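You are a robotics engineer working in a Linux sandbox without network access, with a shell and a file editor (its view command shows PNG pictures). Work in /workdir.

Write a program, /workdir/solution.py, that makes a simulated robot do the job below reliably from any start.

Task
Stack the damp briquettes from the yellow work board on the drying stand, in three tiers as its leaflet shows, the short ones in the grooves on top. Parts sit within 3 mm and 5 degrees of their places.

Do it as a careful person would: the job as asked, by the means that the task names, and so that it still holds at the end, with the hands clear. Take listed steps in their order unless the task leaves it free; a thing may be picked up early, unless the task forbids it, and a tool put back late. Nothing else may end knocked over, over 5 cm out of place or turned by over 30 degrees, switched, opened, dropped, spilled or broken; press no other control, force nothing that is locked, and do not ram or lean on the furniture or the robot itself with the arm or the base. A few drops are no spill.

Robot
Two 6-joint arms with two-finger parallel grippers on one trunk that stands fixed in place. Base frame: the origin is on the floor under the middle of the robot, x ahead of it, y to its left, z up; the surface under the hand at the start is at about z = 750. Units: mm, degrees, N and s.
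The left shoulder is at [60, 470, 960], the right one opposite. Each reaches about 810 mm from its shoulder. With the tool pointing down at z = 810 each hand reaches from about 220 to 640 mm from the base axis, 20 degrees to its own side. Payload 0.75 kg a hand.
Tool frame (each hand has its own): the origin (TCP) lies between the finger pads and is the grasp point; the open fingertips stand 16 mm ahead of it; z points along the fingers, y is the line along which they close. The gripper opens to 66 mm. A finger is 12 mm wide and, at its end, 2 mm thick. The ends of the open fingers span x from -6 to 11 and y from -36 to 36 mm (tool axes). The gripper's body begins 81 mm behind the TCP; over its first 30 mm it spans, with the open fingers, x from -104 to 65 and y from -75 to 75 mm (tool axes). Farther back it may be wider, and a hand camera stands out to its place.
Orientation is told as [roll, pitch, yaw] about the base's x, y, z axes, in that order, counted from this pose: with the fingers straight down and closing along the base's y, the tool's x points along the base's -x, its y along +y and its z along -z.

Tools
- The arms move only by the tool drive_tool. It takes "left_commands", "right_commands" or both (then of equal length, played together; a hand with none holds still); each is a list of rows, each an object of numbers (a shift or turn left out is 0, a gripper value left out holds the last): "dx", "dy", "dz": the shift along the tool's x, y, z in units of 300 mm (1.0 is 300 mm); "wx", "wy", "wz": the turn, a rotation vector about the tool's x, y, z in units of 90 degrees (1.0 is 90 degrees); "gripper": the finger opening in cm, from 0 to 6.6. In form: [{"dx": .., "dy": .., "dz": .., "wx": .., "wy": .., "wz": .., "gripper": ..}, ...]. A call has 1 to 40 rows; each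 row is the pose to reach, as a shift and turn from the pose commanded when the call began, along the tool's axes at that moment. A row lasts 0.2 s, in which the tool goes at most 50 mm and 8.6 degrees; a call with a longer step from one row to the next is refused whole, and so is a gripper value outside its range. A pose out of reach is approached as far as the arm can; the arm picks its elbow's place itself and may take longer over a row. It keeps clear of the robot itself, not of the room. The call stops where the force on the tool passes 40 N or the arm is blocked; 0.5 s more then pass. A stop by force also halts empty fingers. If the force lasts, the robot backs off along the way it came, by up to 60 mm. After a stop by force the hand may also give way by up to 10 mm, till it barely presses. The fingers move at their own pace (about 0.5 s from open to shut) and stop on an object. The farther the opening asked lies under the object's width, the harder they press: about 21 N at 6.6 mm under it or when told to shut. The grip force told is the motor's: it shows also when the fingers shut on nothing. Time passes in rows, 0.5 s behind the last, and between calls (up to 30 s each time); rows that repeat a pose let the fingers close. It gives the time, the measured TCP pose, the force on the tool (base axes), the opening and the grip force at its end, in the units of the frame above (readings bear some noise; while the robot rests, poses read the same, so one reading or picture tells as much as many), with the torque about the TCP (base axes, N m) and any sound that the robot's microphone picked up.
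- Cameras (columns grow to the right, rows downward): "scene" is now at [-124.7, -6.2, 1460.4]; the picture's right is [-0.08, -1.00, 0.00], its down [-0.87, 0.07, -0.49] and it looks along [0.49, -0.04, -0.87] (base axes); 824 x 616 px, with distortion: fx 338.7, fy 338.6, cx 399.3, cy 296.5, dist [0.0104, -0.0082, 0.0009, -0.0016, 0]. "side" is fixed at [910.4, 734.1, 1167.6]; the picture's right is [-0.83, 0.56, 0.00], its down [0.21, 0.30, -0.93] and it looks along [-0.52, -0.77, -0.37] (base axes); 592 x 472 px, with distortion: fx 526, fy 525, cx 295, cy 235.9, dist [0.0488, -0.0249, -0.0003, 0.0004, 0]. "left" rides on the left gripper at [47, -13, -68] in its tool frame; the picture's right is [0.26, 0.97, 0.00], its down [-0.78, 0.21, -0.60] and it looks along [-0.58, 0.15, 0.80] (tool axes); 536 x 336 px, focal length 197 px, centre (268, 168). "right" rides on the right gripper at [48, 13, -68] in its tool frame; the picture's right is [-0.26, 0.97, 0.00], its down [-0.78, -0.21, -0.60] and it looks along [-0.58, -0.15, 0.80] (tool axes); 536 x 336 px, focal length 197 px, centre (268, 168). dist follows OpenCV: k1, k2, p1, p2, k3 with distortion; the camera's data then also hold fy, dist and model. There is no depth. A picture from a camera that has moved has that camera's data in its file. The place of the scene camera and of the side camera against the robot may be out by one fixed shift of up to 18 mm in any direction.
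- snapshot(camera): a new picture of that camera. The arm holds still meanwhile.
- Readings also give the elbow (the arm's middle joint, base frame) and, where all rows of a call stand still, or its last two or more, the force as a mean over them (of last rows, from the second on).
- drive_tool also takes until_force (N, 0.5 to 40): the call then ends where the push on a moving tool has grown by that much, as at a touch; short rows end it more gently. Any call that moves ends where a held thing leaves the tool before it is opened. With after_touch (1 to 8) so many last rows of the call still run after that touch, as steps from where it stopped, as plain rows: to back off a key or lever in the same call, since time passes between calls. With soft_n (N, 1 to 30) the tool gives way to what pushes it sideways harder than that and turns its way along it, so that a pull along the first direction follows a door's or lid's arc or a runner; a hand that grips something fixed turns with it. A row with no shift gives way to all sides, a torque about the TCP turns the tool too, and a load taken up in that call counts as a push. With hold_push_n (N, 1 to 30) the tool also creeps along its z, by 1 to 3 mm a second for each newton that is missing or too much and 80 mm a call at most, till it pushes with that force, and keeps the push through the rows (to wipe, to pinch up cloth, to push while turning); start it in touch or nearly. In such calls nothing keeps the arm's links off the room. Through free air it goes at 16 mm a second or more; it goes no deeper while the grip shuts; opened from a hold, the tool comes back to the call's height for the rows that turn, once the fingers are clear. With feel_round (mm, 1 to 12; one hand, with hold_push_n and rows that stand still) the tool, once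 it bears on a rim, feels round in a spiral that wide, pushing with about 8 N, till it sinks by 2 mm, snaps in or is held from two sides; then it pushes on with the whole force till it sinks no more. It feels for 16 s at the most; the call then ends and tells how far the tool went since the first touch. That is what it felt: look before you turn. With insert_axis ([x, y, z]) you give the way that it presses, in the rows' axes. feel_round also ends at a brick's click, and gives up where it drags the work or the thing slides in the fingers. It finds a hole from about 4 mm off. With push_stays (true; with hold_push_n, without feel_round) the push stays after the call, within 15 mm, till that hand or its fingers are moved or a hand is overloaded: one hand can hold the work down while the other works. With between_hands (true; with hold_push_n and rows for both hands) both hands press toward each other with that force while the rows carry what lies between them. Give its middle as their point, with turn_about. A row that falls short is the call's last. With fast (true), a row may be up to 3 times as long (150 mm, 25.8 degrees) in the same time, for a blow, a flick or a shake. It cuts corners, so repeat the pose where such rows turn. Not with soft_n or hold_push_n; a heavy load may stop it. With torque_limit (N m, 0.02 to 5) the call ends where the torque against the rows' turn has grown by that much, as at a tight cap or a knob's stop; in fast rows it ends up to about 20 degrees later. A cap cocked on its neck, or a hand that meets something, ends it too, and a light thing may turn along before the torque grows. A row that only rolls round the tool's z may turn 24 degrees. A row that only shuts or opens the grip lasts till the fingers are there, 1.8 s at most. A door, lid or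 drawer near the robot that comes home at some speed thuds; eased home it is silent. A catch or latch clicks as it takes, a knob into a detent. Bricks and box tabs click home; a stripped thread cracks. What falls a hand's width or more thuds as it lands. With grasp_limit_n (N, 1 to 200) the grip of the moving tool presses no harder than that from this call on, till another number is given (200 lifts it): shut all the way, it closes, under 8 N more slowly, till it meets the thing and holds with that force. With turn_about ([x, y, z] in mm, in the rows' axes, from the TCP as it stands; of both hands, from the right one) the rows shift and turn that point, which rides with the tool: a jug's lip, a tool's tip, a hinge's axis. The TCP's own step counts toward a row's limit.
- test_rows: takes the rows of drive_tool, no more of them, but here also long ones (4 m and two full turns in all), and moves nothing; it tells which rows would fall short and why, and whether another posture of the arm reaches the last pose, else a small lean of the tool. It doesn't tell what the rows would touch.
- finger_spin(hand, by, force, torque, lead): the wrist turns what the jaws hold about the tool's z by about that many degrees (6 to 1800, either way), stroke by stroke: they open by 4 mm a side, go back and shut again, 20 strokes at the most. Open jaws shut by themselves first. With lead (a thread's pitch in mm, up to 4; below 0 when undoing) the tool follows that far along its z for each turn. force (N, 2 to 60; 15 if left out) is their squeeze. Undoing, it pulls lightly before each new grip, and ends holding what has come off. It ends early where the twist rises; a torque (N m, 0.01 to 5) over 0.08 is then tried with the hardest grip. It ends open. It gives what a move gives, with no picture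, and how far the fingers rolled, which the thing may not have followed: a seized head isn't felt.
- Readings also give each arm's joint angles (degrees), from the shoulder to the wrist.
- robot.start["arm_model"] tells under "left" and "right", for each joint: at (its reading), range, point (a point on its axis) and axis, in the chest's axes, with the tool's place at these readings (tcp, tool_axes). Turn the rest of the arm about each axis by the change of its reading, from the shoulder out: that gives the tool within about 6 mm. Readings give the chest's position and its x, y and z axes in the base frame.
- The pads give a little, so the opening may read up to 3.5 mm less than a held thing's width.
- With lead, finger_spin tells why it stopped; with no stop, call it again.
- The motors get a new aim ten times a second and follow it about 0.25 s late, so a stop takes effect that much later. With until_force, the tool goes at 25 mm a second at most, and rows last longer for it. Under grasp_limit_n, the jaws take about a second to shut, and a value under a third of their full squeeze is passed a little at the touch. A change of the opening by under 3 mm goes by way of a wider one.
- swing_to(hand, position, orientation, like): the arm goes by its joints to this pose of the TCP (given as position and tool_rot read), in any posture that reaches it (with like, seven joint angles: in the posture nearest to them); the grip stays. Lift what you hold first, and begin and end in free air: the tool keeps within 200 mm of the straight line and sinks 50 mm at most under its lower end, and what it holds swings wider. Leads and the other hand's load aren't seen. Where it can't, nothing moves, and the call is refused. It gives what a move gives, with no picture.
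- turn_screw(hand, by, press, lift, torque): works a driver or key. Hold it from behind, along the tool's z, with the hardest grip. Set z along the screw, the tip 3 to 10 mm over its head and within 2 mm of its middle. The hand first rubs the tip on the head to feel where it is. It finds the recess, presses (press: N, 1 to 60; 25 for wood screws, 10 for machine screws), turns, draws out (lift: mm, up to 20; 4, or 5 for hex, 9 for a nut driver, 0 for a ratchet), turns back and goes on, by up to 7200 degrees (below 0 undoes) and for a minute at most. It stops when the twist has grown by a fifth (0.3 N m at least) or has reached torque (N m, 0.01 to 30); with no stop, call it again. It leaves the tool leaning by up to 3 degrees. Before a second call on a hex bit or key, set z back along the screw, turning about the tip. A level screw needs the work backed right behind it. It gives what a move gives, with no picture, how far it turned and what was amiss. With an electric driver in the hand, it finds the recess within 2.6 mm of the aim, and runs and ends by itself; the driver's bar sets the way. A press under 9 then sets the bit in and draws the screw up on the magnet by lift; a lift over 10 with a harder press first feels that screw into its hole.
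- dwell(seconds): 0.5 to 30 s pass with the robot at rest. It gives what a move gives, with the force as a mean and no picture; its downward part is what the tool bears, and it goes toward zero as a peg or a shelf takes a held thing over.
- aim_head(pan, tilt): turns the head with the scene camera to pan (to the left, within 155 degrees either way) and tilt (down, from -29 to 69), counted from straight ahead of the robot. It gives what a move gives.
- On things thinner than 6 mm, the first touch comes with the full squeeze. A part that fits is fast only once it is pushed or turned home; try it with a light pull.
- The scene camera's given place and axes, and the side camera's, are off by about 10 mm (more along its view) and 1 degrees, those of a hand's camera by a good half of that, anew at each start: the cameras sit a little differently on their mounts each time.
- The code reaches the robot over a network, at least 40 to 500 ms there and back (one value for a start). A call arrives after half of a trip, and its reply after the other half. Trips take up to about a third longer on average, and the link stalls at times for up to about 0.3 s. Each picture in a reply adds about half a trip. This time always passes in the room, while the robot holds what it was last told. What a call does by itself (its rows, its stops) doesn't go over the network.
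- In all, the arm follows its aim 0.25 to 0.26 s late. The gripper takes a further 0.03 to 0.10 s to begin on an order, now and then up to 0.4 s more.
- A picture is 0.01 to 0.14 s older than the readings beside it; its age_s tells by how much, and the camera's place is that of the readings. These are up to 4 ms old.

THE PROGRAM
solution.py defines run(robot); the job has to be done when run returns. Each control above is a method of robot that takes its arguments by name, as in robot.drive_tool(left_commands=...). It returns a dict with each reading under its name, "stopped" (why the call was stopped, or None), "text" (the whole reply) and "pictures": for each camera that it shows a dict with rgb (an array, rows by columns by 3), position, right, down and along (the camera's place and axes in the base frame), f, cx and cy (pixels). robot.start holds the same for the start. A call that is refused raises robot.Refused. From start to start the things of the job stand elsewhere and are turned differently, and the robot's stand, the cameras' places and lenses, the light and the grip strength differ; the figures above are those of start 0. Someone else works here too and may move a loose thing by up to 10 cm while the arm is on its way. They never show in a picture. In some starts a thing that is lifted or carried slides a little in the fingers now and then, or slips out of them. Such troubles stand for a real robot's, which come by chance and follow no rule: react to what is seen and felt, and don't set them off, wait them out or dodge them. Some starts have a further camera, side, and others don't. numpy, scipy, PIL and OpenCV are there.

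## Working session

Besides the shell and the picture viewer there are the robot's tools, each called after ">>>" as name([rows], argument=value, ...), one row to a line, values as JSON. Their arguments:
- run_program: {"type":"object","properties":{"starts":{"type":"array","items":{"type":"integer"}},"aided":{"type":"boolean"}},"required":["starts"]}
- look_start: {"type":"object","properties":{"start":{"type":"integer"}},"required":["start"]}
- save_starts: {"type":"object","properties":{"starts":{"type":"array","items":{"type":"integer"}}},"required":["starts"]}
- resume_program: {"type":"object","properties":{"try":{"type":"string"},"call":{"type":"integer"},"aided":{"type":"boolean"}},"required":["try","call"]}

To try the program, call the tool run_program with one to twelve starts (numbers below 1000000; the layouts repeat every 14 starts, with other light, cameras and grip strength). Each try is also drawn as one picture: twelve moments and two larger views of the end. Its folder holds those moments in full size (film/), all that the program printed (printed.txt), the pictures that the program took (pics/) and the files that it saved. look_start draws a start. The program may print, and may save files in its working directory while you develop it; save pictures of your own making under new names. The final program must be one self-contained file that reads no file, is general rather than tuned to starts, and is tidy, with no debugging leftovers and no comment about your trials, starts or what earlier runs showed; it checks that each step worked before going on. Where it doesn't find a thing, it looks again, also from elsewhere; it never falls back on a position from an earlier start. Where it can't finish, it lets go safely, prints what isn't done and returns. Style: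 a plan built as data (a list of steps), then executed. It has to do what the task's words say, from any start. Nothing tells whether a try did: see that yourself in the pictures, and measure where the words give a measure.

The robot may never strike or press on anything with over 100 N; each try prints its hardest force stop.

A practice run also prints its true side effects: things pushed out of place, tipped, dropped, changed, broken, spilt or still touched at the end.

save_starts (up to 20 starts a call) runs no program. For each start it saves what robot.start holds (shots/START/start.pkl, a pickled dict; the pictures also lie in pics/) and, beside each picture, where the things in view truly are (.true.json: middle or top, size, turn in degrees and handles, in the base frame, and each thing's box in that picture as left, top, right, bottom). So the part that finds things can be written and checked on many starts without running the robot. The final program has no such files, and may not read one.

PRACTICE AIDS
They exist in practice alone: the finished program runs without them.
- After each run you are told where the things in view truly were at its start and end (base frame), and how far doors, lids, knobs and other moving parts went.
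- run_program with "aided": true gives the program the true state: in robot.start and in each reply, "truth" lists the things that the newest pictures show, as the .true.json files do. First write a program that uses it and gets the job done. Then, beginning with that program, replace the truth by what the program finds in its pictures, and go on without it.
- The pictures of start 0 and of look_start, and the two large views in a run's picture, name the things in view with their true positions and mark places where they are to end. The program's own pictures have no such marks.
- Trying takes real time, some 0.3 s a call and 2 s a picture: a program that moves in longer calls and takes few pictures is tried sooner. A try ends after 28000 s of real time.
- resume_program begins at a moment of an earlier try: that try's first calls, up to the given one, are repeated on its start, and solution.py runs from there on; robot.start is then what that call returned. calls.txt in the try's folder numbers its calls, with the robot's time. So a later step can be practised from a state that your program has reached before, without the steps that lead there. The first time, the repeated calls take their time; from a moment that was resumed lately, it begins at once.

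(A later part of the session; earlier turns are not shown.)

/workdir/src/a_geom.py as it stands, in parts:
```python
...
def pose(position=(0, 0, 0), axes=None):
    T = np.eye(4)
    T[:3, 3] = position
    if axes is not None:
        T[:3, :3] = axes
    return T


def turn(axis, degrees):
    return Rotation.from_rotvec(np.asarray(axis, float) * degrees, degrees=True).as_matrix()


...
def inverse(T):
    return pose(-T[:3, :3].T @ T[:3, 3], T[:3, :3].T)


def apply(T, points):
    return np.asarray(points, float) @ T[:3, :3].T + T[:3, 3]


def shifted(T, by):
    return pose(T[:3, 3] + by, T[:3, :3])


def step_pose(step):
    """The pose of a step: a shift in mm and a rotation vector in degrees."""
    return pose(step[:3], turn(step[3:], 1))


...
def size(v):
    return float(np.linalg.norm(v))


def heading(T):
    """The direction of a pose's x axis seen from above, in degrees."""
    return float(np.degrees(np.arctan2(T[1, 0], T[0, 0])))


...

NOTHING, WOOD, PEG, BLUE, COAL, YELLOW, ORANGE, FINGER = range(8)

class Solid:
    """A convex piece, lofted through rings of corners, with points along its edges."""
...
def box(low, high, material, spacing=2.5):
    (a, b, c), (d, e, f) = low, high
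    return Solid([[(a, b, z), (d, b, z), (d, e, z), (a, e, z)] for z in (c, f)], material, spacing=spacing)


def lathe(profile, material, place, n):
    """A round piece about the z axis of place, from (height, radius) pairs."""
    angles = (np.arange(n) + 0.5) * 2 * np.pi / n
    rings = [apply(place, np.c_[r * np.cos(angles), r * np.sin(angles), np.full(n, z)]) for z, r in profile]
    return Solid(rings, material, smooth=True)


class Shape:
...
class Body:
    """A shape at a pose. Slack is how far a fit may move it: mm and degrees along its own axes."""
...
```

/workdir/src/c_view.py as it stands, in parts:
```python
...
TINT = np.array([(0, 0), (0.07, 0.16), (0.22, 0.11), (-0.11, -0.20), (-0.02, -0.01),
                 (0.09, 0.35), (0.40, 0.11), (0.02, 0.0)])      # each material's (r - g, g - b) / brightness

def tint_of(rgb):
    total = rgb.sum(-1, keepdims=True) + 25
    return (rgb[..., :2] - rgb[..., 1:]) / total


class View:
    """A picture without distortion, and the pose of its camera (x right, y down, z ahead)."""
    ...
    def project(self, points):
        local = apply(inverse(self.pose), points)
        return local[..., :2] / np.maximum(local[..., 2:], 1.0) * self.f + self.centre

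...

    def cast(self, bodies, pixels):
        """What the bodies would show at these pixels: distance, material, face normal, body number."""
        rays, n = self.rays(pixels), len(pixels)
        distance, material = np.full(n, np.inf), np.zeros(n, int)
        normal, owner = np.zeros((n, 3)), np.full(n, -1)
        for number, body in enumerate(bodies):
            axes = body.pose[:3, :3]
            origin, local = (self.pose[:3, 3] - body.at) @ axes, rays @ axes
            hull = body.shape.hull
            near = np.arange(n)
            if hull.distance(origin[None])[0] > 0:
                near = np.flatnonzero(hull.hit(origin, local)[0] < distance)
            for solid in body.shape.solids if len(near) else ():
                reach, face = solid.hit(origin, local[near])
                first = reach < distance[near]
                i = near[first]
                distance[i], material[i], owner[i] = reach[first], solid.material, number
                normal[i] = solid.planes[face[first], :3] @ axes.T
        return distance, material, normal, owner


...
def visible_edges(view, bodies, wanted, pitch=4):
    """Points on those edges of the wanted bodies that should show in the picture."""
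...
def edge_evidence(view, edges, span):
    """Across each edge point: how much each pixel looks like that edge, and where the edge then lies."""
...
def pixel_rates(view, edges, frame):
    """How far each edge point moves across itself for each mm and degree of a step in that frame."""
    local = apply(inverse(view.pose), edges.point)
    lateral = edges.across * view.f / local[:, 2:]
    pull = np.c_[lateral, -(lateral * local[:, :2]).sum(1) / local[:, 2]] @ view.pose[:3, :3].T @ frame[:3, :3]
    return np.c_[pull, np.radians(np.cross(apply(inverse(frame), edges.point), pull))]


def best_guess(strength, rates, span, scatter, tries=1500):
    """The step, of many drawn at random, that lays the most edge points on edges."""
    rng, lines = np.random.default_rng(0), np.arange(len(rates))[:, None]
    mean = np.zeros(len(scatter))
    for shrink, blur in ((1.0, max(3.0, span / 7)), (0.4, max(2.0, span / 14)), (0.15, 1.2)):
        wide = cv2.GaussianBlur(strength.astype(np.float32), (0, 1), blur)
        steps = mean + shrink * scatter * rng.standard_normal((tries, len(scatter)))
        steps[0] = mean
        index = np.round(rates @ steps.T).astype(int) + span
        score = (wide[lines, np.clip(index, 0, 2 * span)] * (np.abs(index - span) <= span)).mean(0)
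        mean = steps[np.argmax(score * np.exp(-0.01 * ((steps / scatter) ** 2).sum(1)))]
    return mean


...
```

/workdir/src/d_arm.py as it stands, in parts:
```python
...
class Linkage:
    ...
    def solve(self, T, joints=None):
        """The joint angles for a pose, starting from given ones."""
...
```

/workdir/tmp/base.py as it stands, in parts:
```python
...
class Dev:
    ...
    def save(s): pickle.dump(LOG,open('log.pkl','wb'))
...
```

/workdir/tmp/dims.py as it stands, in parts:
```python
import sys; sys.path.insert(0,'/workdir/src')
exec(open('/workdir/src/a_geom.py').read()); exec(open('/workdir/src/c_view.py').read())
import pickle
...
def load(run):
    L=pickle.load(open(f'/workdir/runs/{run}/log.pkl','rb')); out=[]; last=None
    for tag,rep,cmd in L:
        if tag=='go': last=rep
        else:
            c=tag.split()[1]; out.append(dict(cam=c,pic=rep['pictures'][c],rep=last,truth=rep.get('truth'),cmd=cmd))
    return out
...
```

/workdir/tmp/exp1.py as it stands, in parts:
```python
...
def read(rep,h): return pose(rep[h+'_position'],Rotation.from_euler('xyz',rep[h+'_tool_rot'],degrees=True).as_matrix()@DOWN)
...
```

```bash
cd /workdir
cat > src/b_shapes.py <<'E'


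# ---------------------------------------------------------------- the things of the job (mm)
# A part's x axis runs along its length. A briquette's origin is its middle, a rail's is level with its feet.

TABLE_TOP, BOARD_TOP = 750.0, 759.0     # these two heights define the program's world frame
BOARD_HALF = np.array([174.5, 329.5])
RADIUS, NOTCH_PITCH, RAIL_GAP, FIRST_TIER, TIER, PEG_AT = 17.5, 54.0, 56.0, 28.0, 56.0, 121.0


def rail_solids(y, foot, under, top):
    """Two legs with pegs, and between them a beam with teeth."""
    solids = [box((-108, y - 7, under), (108, y + 7, top), WOOD)]
    teeth = [((x - 18.8, 0), (x + 18.8, 0), (x, 13.8)) for x in (-NOTCH_PITCH, 0, NOTCH_PITCH)]
    for end in (-1, 1):
        x = end * PEG_AT
        solids += [box((x - 13, y - 13, foot), (x + 13, y + 13, top), WOOD),
                   lathe([(0, 5.3), (11.6, 5.3), (14.9, 3.1)], PEG, pose((x, y, top)), 12)]
        teeth.append(((end * 89, 0), (end * 104.4, 0), (end * 104.4, 10.9)))
    return solids + [Solid([[(x, y + face, top + z) for x, z in tooth] for face in (-7, 7)], WOOD) for tooth in teeth]


def briquette(name, half):
    profile = [(-half, 15), (4.9 - half, 18), (half - 4.9, 18), (half, 15)]
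    return Shape(name, [lathe(profile, COAL, pose(axes=turn(Y, 90)), 20)])


def finger(side):
    """A finger in the tool's axes, with its pad at y = 0. Only its first piece is exact."""
    def ring(z, back, front, inner, outer):
        return [(front, side * inner, z), (back, side * inner, z), (back, side * outer, z), (front, side * outer, z)]

    tip, waist, root = ring(16, -1.1, 8.7, -0.1, 1.4), ring(-14, -12.2, 14.8, 3, 14.3), ring(-66, -33, 27, 5, 50)
    return Shape("finger", [Solid([tip, waist], FINGER, spacing=1), Solid([waist, root], FINGER, spacing=1e3)])


LONG, SHORT = briquette("long briquette", 41), briquette("short briquette", 29)
RAIL = Shape("rail", rail_solids(0, 0, 45, TIER))
STAND = Shape("stand", [box((-139, -57, 0), (139, 57, 17), BLUE)]
              + rail_solids(-RAIL_GAP / 2, 17, 17, FIRST_TIER) + rail_solids(RAIL_GAP / 2, 17, 17, FIRST_TIER))
BOARD = Shape("board", [box((*-BOARD_HALF, TABLE_TOP - BOARD_TOP), (*BOARD_HALF, 0), YELLOW, spacing=5)])
TABLE = Shape("table", [box((-500, -900, -300), (500, 900, 0), ORANGE, spacing=1e4)])
LEAFLET = Shape("leaflet", [Solid([[(0, y, 0), (191, y, 0), (151, y, 268)] for y in (-214, 214)], NOTHING, spacing=1e4)])
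BIN = Shape("bin", [box((-220, -160, 0), (240, 160, 100), NOTHING, spacing=1e4)])
PLATFORM = Shape("robot's platform", [box((-400, -700, 700), (170, 700, 850), NOTHING, spacing=1e4)])
FINGERS = {side: finger(side) for side in (-1, 1)}
E
python - <<'E'
import re
s=open('src/c_view.py').read()
i=s.index('def best_guess')
s=s[:i]+'''def best_guess(strength, rates, span, tries=1500):
    """The step (in standard deviations), of many drawn at random, that lays the most edge points on edges."""
    rng, lines = np.random.default_rng(0), np.arange(len(rates))[:, None]
    mean = np.zeros(6)
    for shrink, blur in ((1.0, max(3.0, span / 7)), (0.4, max(2.0, span / 14)), (0.15, 1.2)):
        wide = cv2.GaussianBlur(strength.astype(np.float32), (0, 1), blur)
        steps = mean + shrink * rng.standard_normal((tries, 6))
        steps[0] = mean
        index = np.round(rates @ steps.T).astype(int) + span
        score = (wide[lines, np.clip(index, 0, 2 * span)] * (np.abs(index - span) <= span)).mean(0)
        mean = steps[np.argmax(score * np.exp(-0.01 * (steps ** 2).sum(1)))]
    return mean


def fit(view, bodies, wanted, doubt=None, pivot=None, riders=(), spans=(14, 6, 4)):
    """Move the camera and the wanted bodies that have slack till their edges match the picture.

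    The camera steps in the frame pivot, as far as the covariance doubt allows, and the riders go with it.
    Each wanted body is told the share of its edge points that found an edge.
    Returns the camera's step and its covariance."""
    movers = [b for b in wanted if b.slack is not None]
    roots = [np.zeros((6, 6)) if doubt is None else np.linalg.cholesky(doubt + 1e-8 * np.eye(6))]
    roots += [np.diag(b.slack) for b in movers]
    total, normal = np.zeros(6 * len(roots)), np.eye(6 * len(roots))
    pivot = view.pose if pivot is None else pivot
    for body in wanted:
        body.support, body.seen = 0.0, 0
    for span in spans:
        edges = visible_edges(view, bodies, wanted)
        if len(edges.body) < 6:
            break
        strength, exact = edge_evidence(view, edges, span)
        rides = np.isin(edges.body, [bodies.index(b) for b in riders])
        rates = [-pixel_rates(view, edges, pivot) * ~rides[:, None]]
        rates += [pixel_rates(view, edges, b.pose) * (edges.body == bodies.index(b))[:, None] for b in movers]
        rates, step = np.hstack([r @ root for r, root in zip(rates, roots)]), np.zeros(len(total))
        for block in range(0, len(total), 6) if span > 8 else ():
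            part = slice(block, block + 6)
            rows = np.flatnonzero(np.abs(rates[:, part]).sum(1) > 0.3)
            if len(rows) > 5:
                moved = np.round(rates[rows] @ step).astype(int)[:, None] + np.arange(2 * span + 1)
                seen = np.take_along_axis(strength[rows], np.clip(moved, 0, 2 * span), 1)
                step[part] = best_guess(seen, rates[rows, part], span)
        offsets, lines = np.arange(-span, span + 1), np.arange(len(rates))
        for width in (3.5, 2.5, 2.0, 1.5) if span > 4 else (2.0, 1.5, 1.2):
            predicted = rates @ step
            pick = (strength ** 2 * np.exp(-(offsets - predicted[:, None]) ** 2 / (8 * width ** 2))).argmax(1)
            wish, trust = exact[lines, pick], strength[lines, pick]
            weight = trust ** 2 / (1 + ((wish - predicted) / width) ** 2) ** 2 / 4
            normal = rates.T @ (rates * weight[:, None]) + np.eye(len(total))
            step = np.linalg.solve(normal, rates.T @ (weight * wish) - total)
        total += step
        carried = pivot @ step_pose(roots[0] @ step[:6]) @ inverse(pivot)
        view.pose, pivot = carried @ view.pose, carried @ pivot
        for body in riders:
            body.pose = carried @ body.pose
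        for k, body in enumerate(movers, 1):
            body.pose = body.pose @ step_pose(roots[k] @ step[6 * k:6 * k + 6])
        matched = (trust > 0.3) & (np.abs(wish - rates @ step) < 2)
        for body in wanted:
            own = (edges.body == bodies.index(body)) & (edges.sides[:, 0] != edges.sides[:, 1])
            body.seen = int(own.sum())
            body.support = float(matched[own].mean()) if body.seen else 0.0
    left = np.linalg.inv(normal)
    for k, body in enumerate(movers, 1):
        body.spread = body.slack * np.sqrt(np.diag(left)[6 * k:6 * k + 6])
    return roots[0] @ total[:6], roots[0] @ left[:6, :6] @ roots[0].T
'''
s=s.replace('''    def cast(self, bodies, pixels):''','''    def onto(self, pixels, height):
        """The points at that height which show at these pixels."""
        rays = self.rays(pixels)
        return self.pose[:3, 3] + rays * (height - self.pose[2, 3]) / rays[:, 2:]

    def cast(self, bodies, pixels):''')
open('src/c_view.py','w').write(s)
E
cat > tmp/sv.py <<'E'
import pickle, time, json
from PIL import Image
for m in ('a_geom','b_shapes','c_view'): exec(open(f'/workdir/src/{m}.py').read())
np.set_printoptions(linewidth=200,suppress=True,precision=2)
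def survey_pic(st):
    if st in (2,4,7,8,13):
        return [r for t,r,c in pickle.load(open(f'/workdir/runs/005_start{st}/log.pkl','rb')) if t.startswith('snap scene')][0]['pictures']['scene']
    return [r for t,h,c,r in pickle.load(open(f'/workdir/runs/006_start{st}/log.pkl','rb'))[1] if t=='survey'][0]['pictures']['scene']
def tile(ims,cols,out):
    h=max(i.shape[0] for i in ims);w=max(i.shape[1] for i in ims)
    M=np.zeros((h*((len(ims)+cols-1)//cols),w*cols,3),np.uint8)
    for k,i in enumerate(ims): M[k//cols*h:k//cols*h+i.shape[0],k%cols*w:k%cols*w+i.shape[1]]=i
    Image.fromarray(M).save('/workdir/tmp/'+out)
def truth(st):
    T={}
    for c in ['scene','left','right','side']:
        for t in json.load(open(f'/workdir/shots/{st}/pics/000_{c}.true.json'))['things']: T[(t['name'],tuple(t['centre']))]=t
    r0=min(k[1] for k in T if 'rail' in k[0])
    return (r0[0]-104,r0[1]),[(n,np.array(c),t['yaw']) for (n,c),t in sorted(T.items())]
def draw(view,bodies,wanted,k=2,crop=None):
    im=cv2.resize(np.clip(view.rgb,0,255).astype(np.uint8),None,fx=k,fy=k,interpolation=cv2.INTER_CUBIC)
    e=visible_edges(view,bodies,wanted,pitch=3)
    for p,s,b in zip(e.pixel,e.sides,e.body):
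        q=(p+.5)*k-.5
        cv2.circle(im,(int(q[0]*8),int(q[1]*8)),7,((0,255,255) if bodies[b].shape is SHORT else (0,255,0)) if s[0]!=s[1] else (255,0,255),-1,cv2.LINE_AA,3)
    if crop: im=im[int(crop[1]*k):int(crop[3]*k),int(crop[0]*k):int(crop[2]*k)]
    return im
E
cd tmp && export OMP_NUM_THREADS=1 OPENBLAS_NUM_THREADS=1 && python - <<'E'
from sv import *
P={st:survey_pic(st) for st in range(14)}
pickle.dump(P,open('surveys.pkl','wb'))
tile([cv2.resize(P[st]['rgb'][110:440,150:824],None,fx=.72,fy=.72,interpolation=cv2.INTER_AREA) for st in (0,1,3,5,6,9,10,11,12)],3,'m1.png')
E
```

```text
(no output)
```

View /workdir/tmp/m1.png

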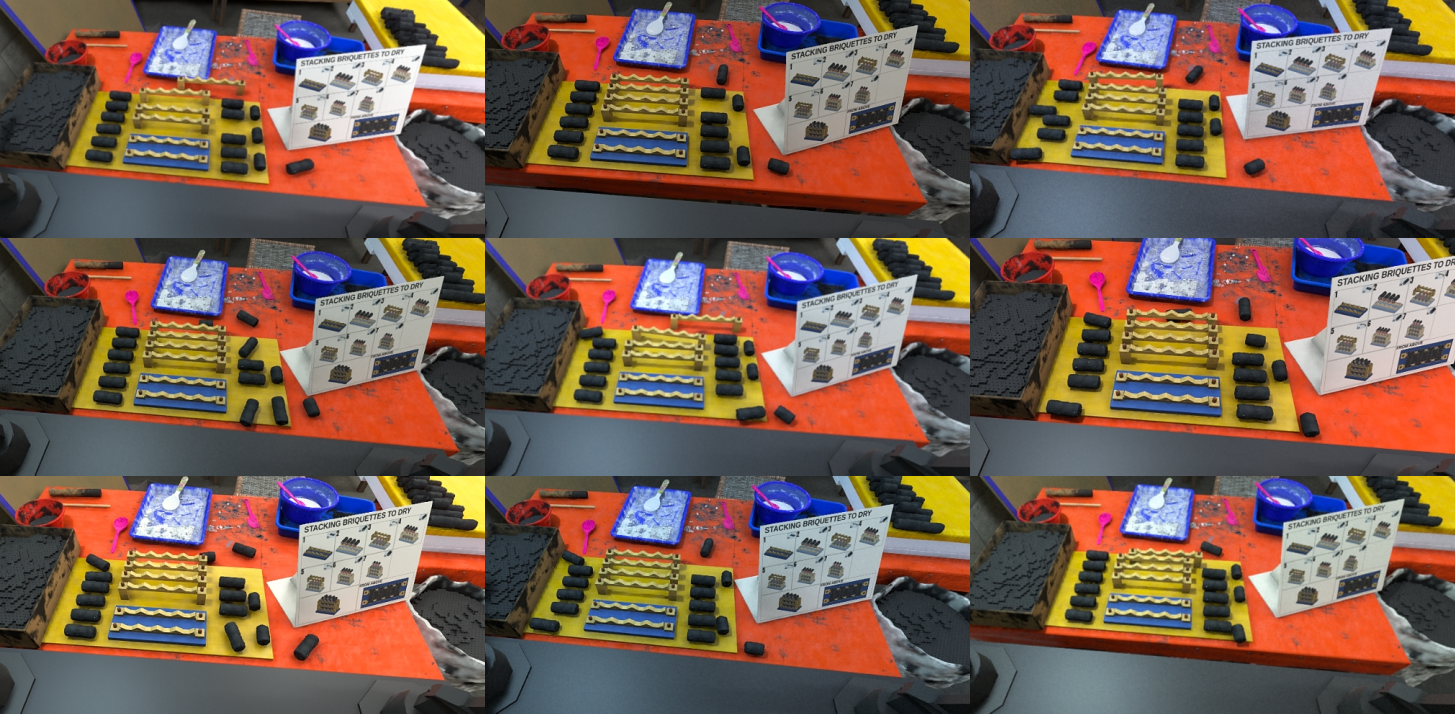

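```bash
cd /workdir && python - <<'E'
s=open('src/c_view.py').read()
s=s.replace('''    def cast(self, bodies, pixels):''','''    def likeness(self, material):
        """For each pixel, from -1 to 1: does it show this material? WHITE and COAL differ in brightness."""
        tint, light = tint_of(self.rgb), self.rgb.max(-1)
        grey = material in (COAL, WHITE)
        gaps = {m: np.linalg.norm(tint - TINT[m], axis=-1) for m in (WOOD, PEG, BLUE, COAL, YELLOW, ORANGE)}
        own = gaps.pop(COAL if grey else material)
        like = np.clip((np.min(list(gaps.values()), axis=0) - own) / 0.04, -1, 1)
        if grey:
            like = np.minimum(like, np.clip((light - 0.55 * np.percentile(light, 90)) / 20, -1, 1)
                              * (1 if material == WHITE else -1))
        return like.astype(np.float32)

    def outline(self, shape, place, border=4):
        """The patch of pixels that a shape would cover, and the column and row where the patch begins."""
        pieces = [np.clip(self.project(apply(place, s.corners)), -600, 1400) for s in shape.solids]
        low = np.floor(np.vstack(pieces).min(0)).astype(int) - border
        patch = np.zeros(np.ceil(np.vstack(pieces).max(0) - low).astype(int)[::-1] + border + 1, np.uint8)
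        for corners in pieces:
            cv2.fillConvexPoly(patch, cv2.convexHull(np.round((corners - low) * 8).astype(np.int32)), 1, shift=3)
        return cv2.erode(patch, np.ones((2, 2), np.uint8)), low

    def cast(self, bodies, pixels):''')
s=s.replace('''(0.09, 0.35), (0.40, 0.11), (0.02, 0.0)])      #''','''(0.09, 0.35), (0.40, 0.11), (0.02, 0.0), (0, 0)])      #''')
open('src/c_view.py','w').write(s)
s=open('src/a_geom.py').read()
s=s.replace('ORANGE, FINGER = range(8)','ORANGE, FINGER, WHITE = range(9)')
open('src/a_geom.py','w').write(s)
E
cat > src/c2_search.py <<'E'


# ---------------------------------------------------------------- searching a picture for shapes

Find = namedtuple("Find", "score fill crowd shape pose")


def window(image, low, shape):
    """A part of an image, filled up with zeros where it sticks out."""
    move = np.float32([[1, 0, -low[0]], [0, 1, -low[1]]])
    return cv2.warpAffine(image, move, (int(shape[1]), int(shape[0])), flags=cv2.INTER_NEAREST)


def blank(view, image, body, grow=1):
    """Count the pixels of a body as unknown."""
    patch, low = view.outline(body.shape, body.pose)
    image[window(cv2.dilate(patch, None, iterations=grow), -low, image.shape) > 0] = 0


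class Template:
    """The outline of a shape at a pose, to be slid over the picture by up to reach mm."""

    def __init__(self, view, shape, place, reach):
        self.view, self.shape, self.pose = view, shape, place
        self.middle = apply(place, shape.corners.mean(0))
        steps = view.project(self.middle + np.array([0 * X, X, Y]))
        steps = steps[1:] - steps[0]
        self.slide = np.ceil(reach * np.abs(steps).max(0)).astype(int).clip(1, 150)
        self.pixel_area = (size(self.middle - view.pose[:3, 3]) / view.f[0]) ** 2
        inside, self.low = view.outline(shape, place)
        self.inside = inside.astype(np.float32)
        self.rim = cv2.dilate(self.inside, None, iterations=2) - self.inside

    def best(self, image):
        height, width = self.inside.shape
        area = window(image, self.low - self.slide, (height, width) + 2 * self.slide[::-1])
        _, score, _, (column, row) = cv2.minMaxLoc(cv2.matchTemplate(area, self.inside - self.rim, cv2.TM_CCORR))
        under = area[row:row + height, column:column + width]
        fill, crowd = ((under * part).sum() / (part.sum() + 1) for part in (self.inside, self.rim))
        pixel = self.view.project(self.middle) + (column, row) - self.slide
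        moved = self.view.onto(pixel[None], self.middle[2])[0] - self.middle
        return Find(score * self.pixel_area, fill, crowd, self.shape, shifted(self.pose, moved))


def search(view, image, guesses, reach, least_fill):
    """Explain what the image marks by shapes near the guesses (shape, pose), the best match first."""
    templates = [Template(view, shape, place, reach) for shape, place in guesses]
    found, before = [], -1
    while templates and len(found) > before:
        before, scores = len(found), np.array([t.best(image).score for t in templates])
        while scores.max() > 0:
            k = scores.argmax()
            find = templates[k].best(image)
            if find.score < scores[k] - 1e-3:
                scores[k] = find.score
            elif find.fill < least_fill or find.crowd > 0:
                scores[k] = 0
            else:
                found.append(Template(view, find.shape, find.pose, 8).best(image))
                blank(view, image, found[-1])
    return found


def blob_middles(view, image, height):
    """The middles of the patches that the image marks, at that height, the largest first."""
    marked = cv2.morphologyEx((image > 0).astype(np.uint8), cv2.MORPH_CLOSE, np.ones((9, 9), np.uint8))
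    _, _, stats, middles = cv2.connectedComponentsWithStats(cv2.erode(marked, None))
    order = 1 + np.argsort(-stats[1:, cv2.CC_STAT_AREA])
    return view.onto(middles[order], height)


def find_one(view, image, shape, height, headings):
    """The best match of a large flat-standing shape to one of the largest marked patches."""
    finds, lift = [], shape.corners.mean(0)
    for middle in blob_middles(view, image, height + lift[2])[:4]:
        if not (100 < middle[0] < 900 and abs(middle[1]) < 900):
            continue
        places = [pose(middle - turn(Z, a) @ lift, turn(Z, a)) for a in headings]
        find = max((Template(view, shape, p, 60).best(image) for p in places), key=lambda f: f.score)
        for spread in (6, 2):
            places = [find.pose @ pose(axes=turn(Z, a)) for a in np.linspace(-spread, spread, 5)]
            find = max((Template(view, shape, p, 20).best(image) for p in places), key=lambda f: f.score)
        finds.append(find)
    return max(finds, key=lambda f: f.score, default=None)
E
cd tmp && sed -i "s/('a_geom','b_shapes','c_view')/('a_geom','b_shapes','c_view','c2_search')/" sv.py && export OMP_NUM_THREADS=1 OPENBLAS_NUM_THREADS=1 && cat > t2.py <<'E'
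from sv import *
P=pickle.load(open('surveys.pkl','rb')); ims=[]
for st in range(14):
    t=time.time(); v=View(P[st]); L={m:v.likeness(m) for m in(BLUE,YELLOW,WHITE,COAL,WOOD)}
    b=find_one(v,np.maximum(L[YELLOW],-.4),BOARD,BOARD_TOP,range(-90,90,10))
    s=find_one(v,np.maximum(L[BLUE],L[WOOD]*.6),STAND,BOARD_TOP,range(-180,0,10))
    l=find_one(v,L[WHITE],LEAFLET,TABLE_TOP,range(-60,61,10))
    (sx,sy),_=truth(st)
    print(st,*['%s %s %.0f f%.2f c%.2f |'%(f.shape.name,(f.pose[:2,3]-(sx,sy)).round(),heading(f.pose),f.fill,f.crowd) for f in(b,s,l)],'%.1fs'%(time.time()-t))
    if st in(1,8,12,13):
        im=np.dstack([L[WOOD],L[COAL],L[WHITE]])*127+128
        ims.append(im.astype(np.uint8)[110:440,150:824])
tile(ims,2,'m1.png')
E
python t2.py
```

```text
0 board [ 96. -19.] -1 f0.02 c-0.40 | stand [-16.  -8.] -102 f0.45 c0.00 | leaflet [ 109. -655.] 15 f0.70 c-0.07 | 1.0s
1 board [72. 14.] 0 f0.06 c-0.34 | stand [-33.  20.] -89 f0.55 c-0.10 | leaflet [  71. -619.] 22 f0.51 c-0.56 | 1.1s
2 board [103.  35.] 0 f0.05 c-0.29 | stand [-7. 25.] -86 f0.55 c0.05 | leaflet [ 113. -592.] 19 f0.48 c-0.48 | 1.0s
3 board [128.  25.] -2 f-0.03 c-0.25 | stand [85. 85.] -177 f0.32 c0.01 | leaflet [ 147. -643.] 13 f0.62 c0.00 | 1.0s
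4 board [113.  -5.] -1 f0.00 c-0.40 | stand [17. -2.] -89 f0.48 c-0.37 | leaflet [ 136. -614.] 18 f0.61 c-0.71 | 1.1s
5 board [ 95. -17.] -1 f0.02 c-0.40 | stand [ -7. -13.] -89 f0.54 c-0.09 | leaflet [ 101. -619.] 20 f0.54 c-0.79 | 1.0s
6 board [102.   4.] 0 f-0.04 c-0.38 | stand [ 86. -95.] -14 f0.37 c0.14 | leaflet [ 108. -625.] 22 f0.60 c-0.35 | 1.0s
7 board [123.  26.] -2 f-0.03 c-0.26 | stand [ -7. -10.] -90 f0.52 c-0.25 | leaflet [ 114. -648.] 18 f0.46 c-0.31 | 1.0s
8 board [111.  -5.] -1 f0.10 c-0.29 | stand [  8. -16.] -85 f0.58 c0.20 | leaflet [ 126. -644.] 18 f0.50 c-0.19 | 1.0s
9 board [112.  -1.] -1 f0.07 c-0.23 | stand [17. -7.] -90 f0.57 c-0.06 | leaflet [ 121. -630.] 19 f0.50 c-0.31 | 1.1s
10 board [112.  11.] 0 f-0.02 c-0.37 | stand [9. 8.] -89 f0.54 c-0.10 | leaflet [ 127. -612.] 21 f0.53 c-0.76 | 1.0s
11 board [130.   3.] -2 f0.00 c-0.24 | stand [8. 1.] -85 f0.53 c-0.09 | leaflet [ 133. -625.] 18 f0.58 c-0.03 | 0.9s
12 board [117.   4.] 0 f0.07 c-0.23 | stand [16.  6.] -89 f0.51 c-0.20 | leaflet [ 129. -646.] 21 f0.60 c-0.17 | 1.0s
13 board [90.  5.] 0 f-0.01 c-0.38 | stand [52. 96.] -179 f0.25 c-0.10 | leaflet [  99. -598.] 20 f0.62 c-0.62 | 0.9s
```

View /workdir/tmp/m1.png

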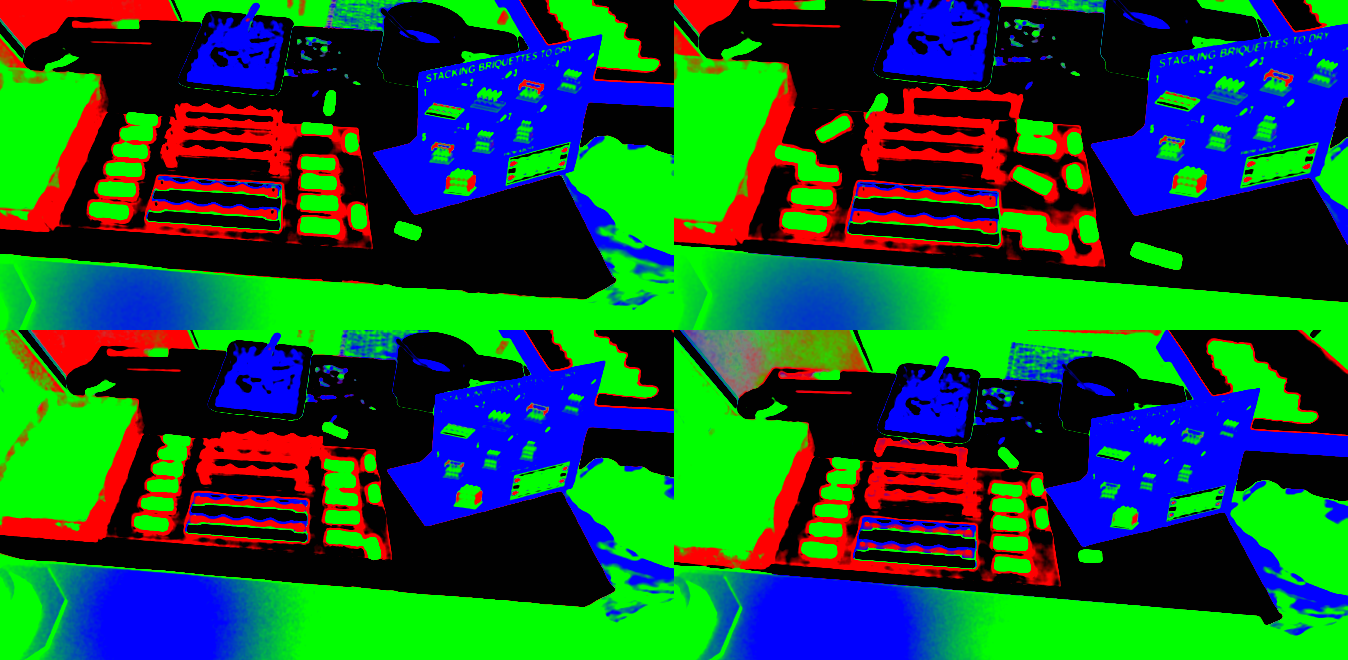

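```bash
cd /workdir/tmp && export OMP_NUM_THREADS=1 OPENBLAS_NUM_THREADS=1 && cat >> sv.py <<'E'
def true_bodies(st):
    (sx,sy),T=truth(st)
    B=[Body(STAND,pose((sx,sy,759),turn(Z,-90))),Body(BOARD,pose((sx+95,sy,759))),Body(TABLE,pose((sx+95,sy,750)))]
    for n,c,yaw in T:
        if 'rail' in n:
            if c[2]>770: B.append(Body(RAIL,pose(c-(0,0,35),turn(Z,yaw))))
            else: B.append(Body(RAIL,pose(c,turn(Z,yaw))@pose(axes=turn(X,-90))@pose((0,0,-35))))
        else: B.append(Body(LONG,pose(c+(0,0,.5),turn(Z,yaw))))
    return B
E
cat > t3.py <<'E'
from sv import *
P=pickle.load(open('surveys.pkl','rb')); out={}
for st in range(14):
    v=View(P[st]); B=true_bodies(st)
    fit(v,B,[b for b in B if b.shape is not TABLE],np.diag([15,15,12,1,1,1.])**2,pose(B[1].at),spans=(22,10,5,4))
    out[st]=v.pose
    px=np.mgrid[200:680,150:420].reshape(2,-1).T
    d,m,n,o=v.cast(B,px); rgb=v.rgb[px[:,1],px[:,0]]; M=m.reshape(480,270); s='%2d sup %.2f '%(st,B[0].support)
    for k,name in((WOOD,'wood'),(YELLOW,'yel'),(PEG,'peg'),(COAL,'coal')):
        mk=cv2.erode((M==k).astype(np.uint8),None,iterations=2 if k==YELLOW else 1).ravel()>0
        c=rgb[mk]; r=(c[:,2]+5)/(c[:,1]+5); g=(c[:,1]+5)/(c[:,0]+5)
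        s+='| %s %s b/g %s g/r %s'%(name,np.median(c,0).astype(int),np.percentile(r,[5,50,92]).round(2),np.percentile(g,[50]).round(2))
    print(s)
pickle.dump(out,open('scene_poses.pkl','wb'))
E
python t3.py
```

```text
 0 sup 0.93 | wood [159 136  81] b/g [0.44 0.62 0.74] g/r [0.89]| yel [172 148  37] b/g [0.11 0.29 0.54] g/r [0.86]| peg [96 67 34] b/g [0.45 0.54 0.86] g/r [0.73]| coal [40 45 47] b/g [0.7  1.07 1.1 ] g/r [1.11]
 1 sup 0.84 | wood [122 106  59] b/g [0.37 0.61 0.71] g/r [0.89]| yel [153 131  29] b/g [0.09 0.26 0.44] g/r [0.86]| peg [65 43 17] b/g [0.36 0.48 0.65] g/r [0.66]| coal [30 34 36] b/g [0.74 1.05 1.08] g/r [1.13]
 2 sup 0.81 | wood [180 161  95] b/g [0.36 0.62 0.71] g/r [0.91]| yel [220 187  47] b/g [0.09 0.29 0.45] g/r [0.86]| peg [103  67  29] b/g [0.36 0.49 0.67] g/r [0.66]| coal [50 54 54] b/g [0.69 1.01 1.05] g/r [1.08]
 3 sup 0.81 | wood [152 136  86] b/g [0.44 0.66 0.78] g/r [0.91]| yel [179 157  41] b/g [0.13 0.31 0.46] g/r [0.88]| peg [87 61 33] b/g [0.46 0.59 0.82] g/r [0.72]| coal [37 43 48] b/g [0.76 1.13 1.17] g/r [1.14]
 4 sup 0.78 | wood [148 122  70] b/g [0.41 0.61 0.72] g/r [0.85]| yel [177 144  32] b/g [0.11 0.27 0.53] g/r [0.82]| peg [90 59 28] b/g [0.39 0.52 0.76] g/r [0.66]| coal [37 40 40] b/g [0.67 1.04 1.08] g/r [1.05]
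 5 sup 0.82 | wood [142 129  75] b/g [0.37 0.61 0.7 ] g/r [0.91]| yel [168 147  38] b/g [0.11 0.29 0.42] g/r [0.87]| peg [73 50 22] b/g [0.35 0.5  0.68] g/r [0.69]| coal [35 41 42] b/g [0.7  1.04 1.08] g/r [1.15]
 6 sup 0.77 | wood [160 145  91] b/g [0.43 0.65 0.77] g/r [0.93]| yel [184 165  46] b/g [0.17 0.31 0.47] g/r [0.9]| peg [94 71 38] b/g [0.48 0.58 0.83] g/r [0.77]| coal [39 47 51] b/g [0.73 1.11 1.14] g/r [1.18]
 7 sup 0.81 | wood [171 156  99] b/g [0.41 0.66 0.76] g/r [0.92]| yel [213 186  51] b/g [0.13 0.32 0.47] g/r [0.88]| peg [93 62 33] b/g [0.42 0.57 0.73] g/r [0.69]| coal [46 52 56] b/g [0.74 1.1  1.13] g/r [1.12]
 8 sup 0.82 | wood [136 120  67] b/g [0.36 0.6  0.7 ] g/r [0.91]| yel [160 139  31] b/g [0.09 0.27 0.48] g/r [0.87]| peg [74 51 24] b/g [0.38 0.51 0.69] g/r [0.7]| coal [32 38 39] b/g [0.7  1.04 1.07] g/r [1.15]
 9 sup 0.87 | wood [147 127  74] b/g [0.4  0.62 0.72] g/r [0.88]| yel [186 156  38] b/g [0.11 0.28 0.43] g/r [0.84]| peg [85 54 28] b/g [0.42 0.56 0.69] g/r [0.65]| coal [38 43 45] b/g [0.74 1.07 1.1 ] g/r [1.1]
10 sup 0.84 | wood [167 146  84] b/g [0.38 0.61 0.7 ] g/r [0.9]| yel [200 170  45] b/g [0.12 0.31 0.48] g/r [0.86]| peg [87 56 24] b/g [0.35 0.48 0.67] g/r [0.66]| coal [43 47 48] b/g [0.75 1.03 1.06] g/r [1.08]
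11 sup 0.81 | wood [128 125  78] b/g [0.43 0.65 0.75] g/r [0.98]| yel [156 148  38] b/g [0.13 0.3  0.48] g/r [0.95]| peg [67 50 24] b/g [0.42 0.55 0.71] g/r [0.77]| coal [30 40 45] b/g [0.82 1.12 1.16] g/r [1.26]
12 sup 0.87 | wood [163 152  89] b/g [0.4  0.61 0.72] g/r [0.94]| yel [193 172  39] b/g [0.11 0.27 0.55] g/r [0.9]| peg [98 72 35] b/g [0.41 0.53 0.77] g/r [0.77]| coal [43 50 50] b/g [0.67 1.03 1.07] g/r [1.15]
13 sup 0.79 | wood [181 177 119] b/g [0.43 0.68 0.79] g/r [0.99]| yel [200 188  50] b/g [0.13 0.31 0.46] g/r [0.94]| peg [95 76 42] b/g [0.48 0.58 0.82] g/r [0.82]| coal [45 56 60] b/g [0.76 1.12 1.15] g/r [1.21]
```

```bash
cd /workdir/tmp && export OMP_NUM_THREADS=1 OPENBLAS_NUM_THREADS=1 && cat > t4.py <<'E'
from sv import *
P=pickle.load(open('surveys.pkl','rb')); C=pickle.load(open('scene_poses.pkl','rb')); ims=[]
for st in (7,12,3,9):
    v=View(P[st]); v.pose=C[st]; (sx,sy),_=truth(st)
    im=np.clip(v.rgb,0,255).astype(np.uint8).copy()
    for sh,T in((LEAFLET,pose((sx+107,sy-602,750),turn(Z,19.7))),(BIN,pose((sx+95,sy+329.5+160,750))),(PLATFORM,pose())):
        p,low=v.outline(sh,T); m=window(p,-low,im.shape[:2]); im[(cv2.dilate(m,None)-m)>0]=(0,255,0)
    ims.append(im[110:440,100:824])
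tile(ims,2,'m1.png')
E
python t4.py
```

```text
(no output)
```

View /workdir/tmp/m1.png

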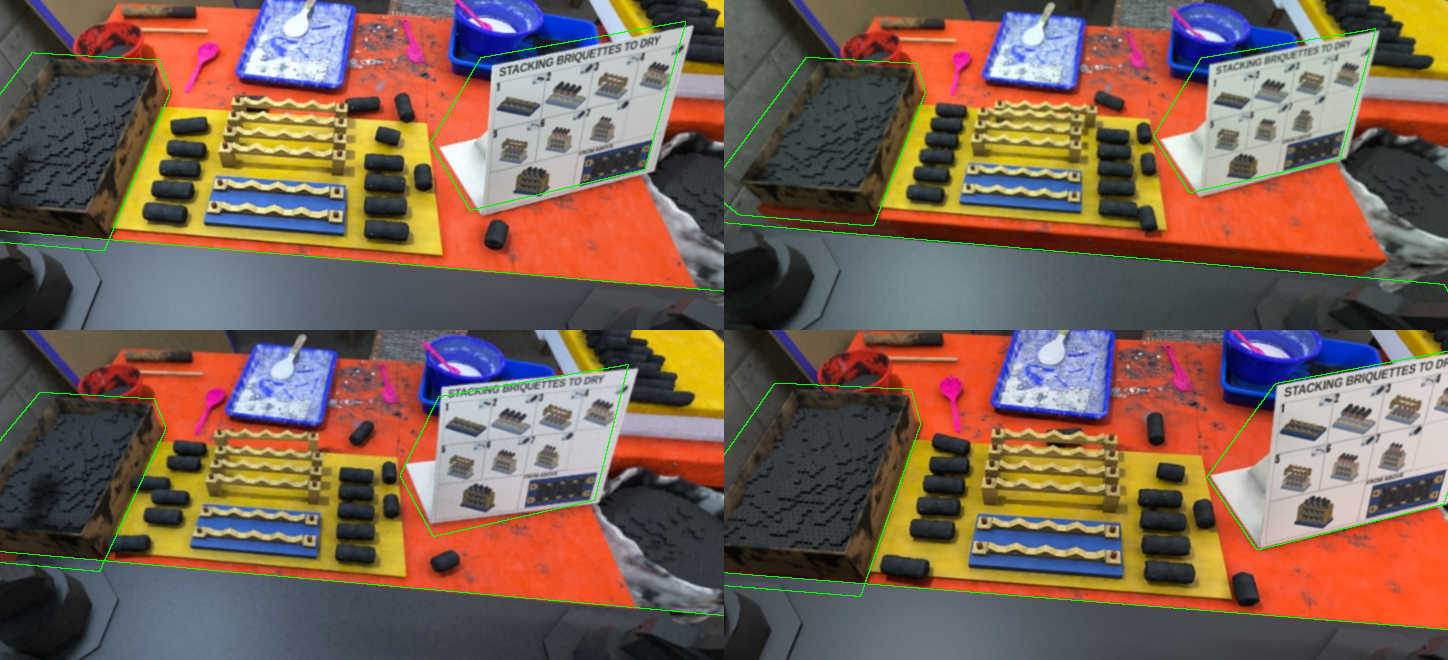

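```bash
cd /workdir/tmp && export OMP_NUM_THREADS=1 OPENBLAS_NUM_THREADS=1 && cat > t4.py <<'E'
from sv import *
P=pickle.load(open('surveys.pkl','rb')); C=pickle.load(open('scene_poses.pkl','rb')); ims=[]
for st in (3,11,2,6):
    v=View(P[st]); v.pose=C[st]; (sx,sy),_=truth(st); B=true_bodies(st)
    c=v.project(np.array([sx+80,sy+300,780.])).astype(int)
    ims.append(draw(v,B,[b for b in B if b.shape is not TABLE],k=3,crop=(c[0]-60,c[1]-70,c[0]+60,c[1]+85)))
tile(ims,4,'m1.png')
E
python t4.py
```

```text
(no output)
```

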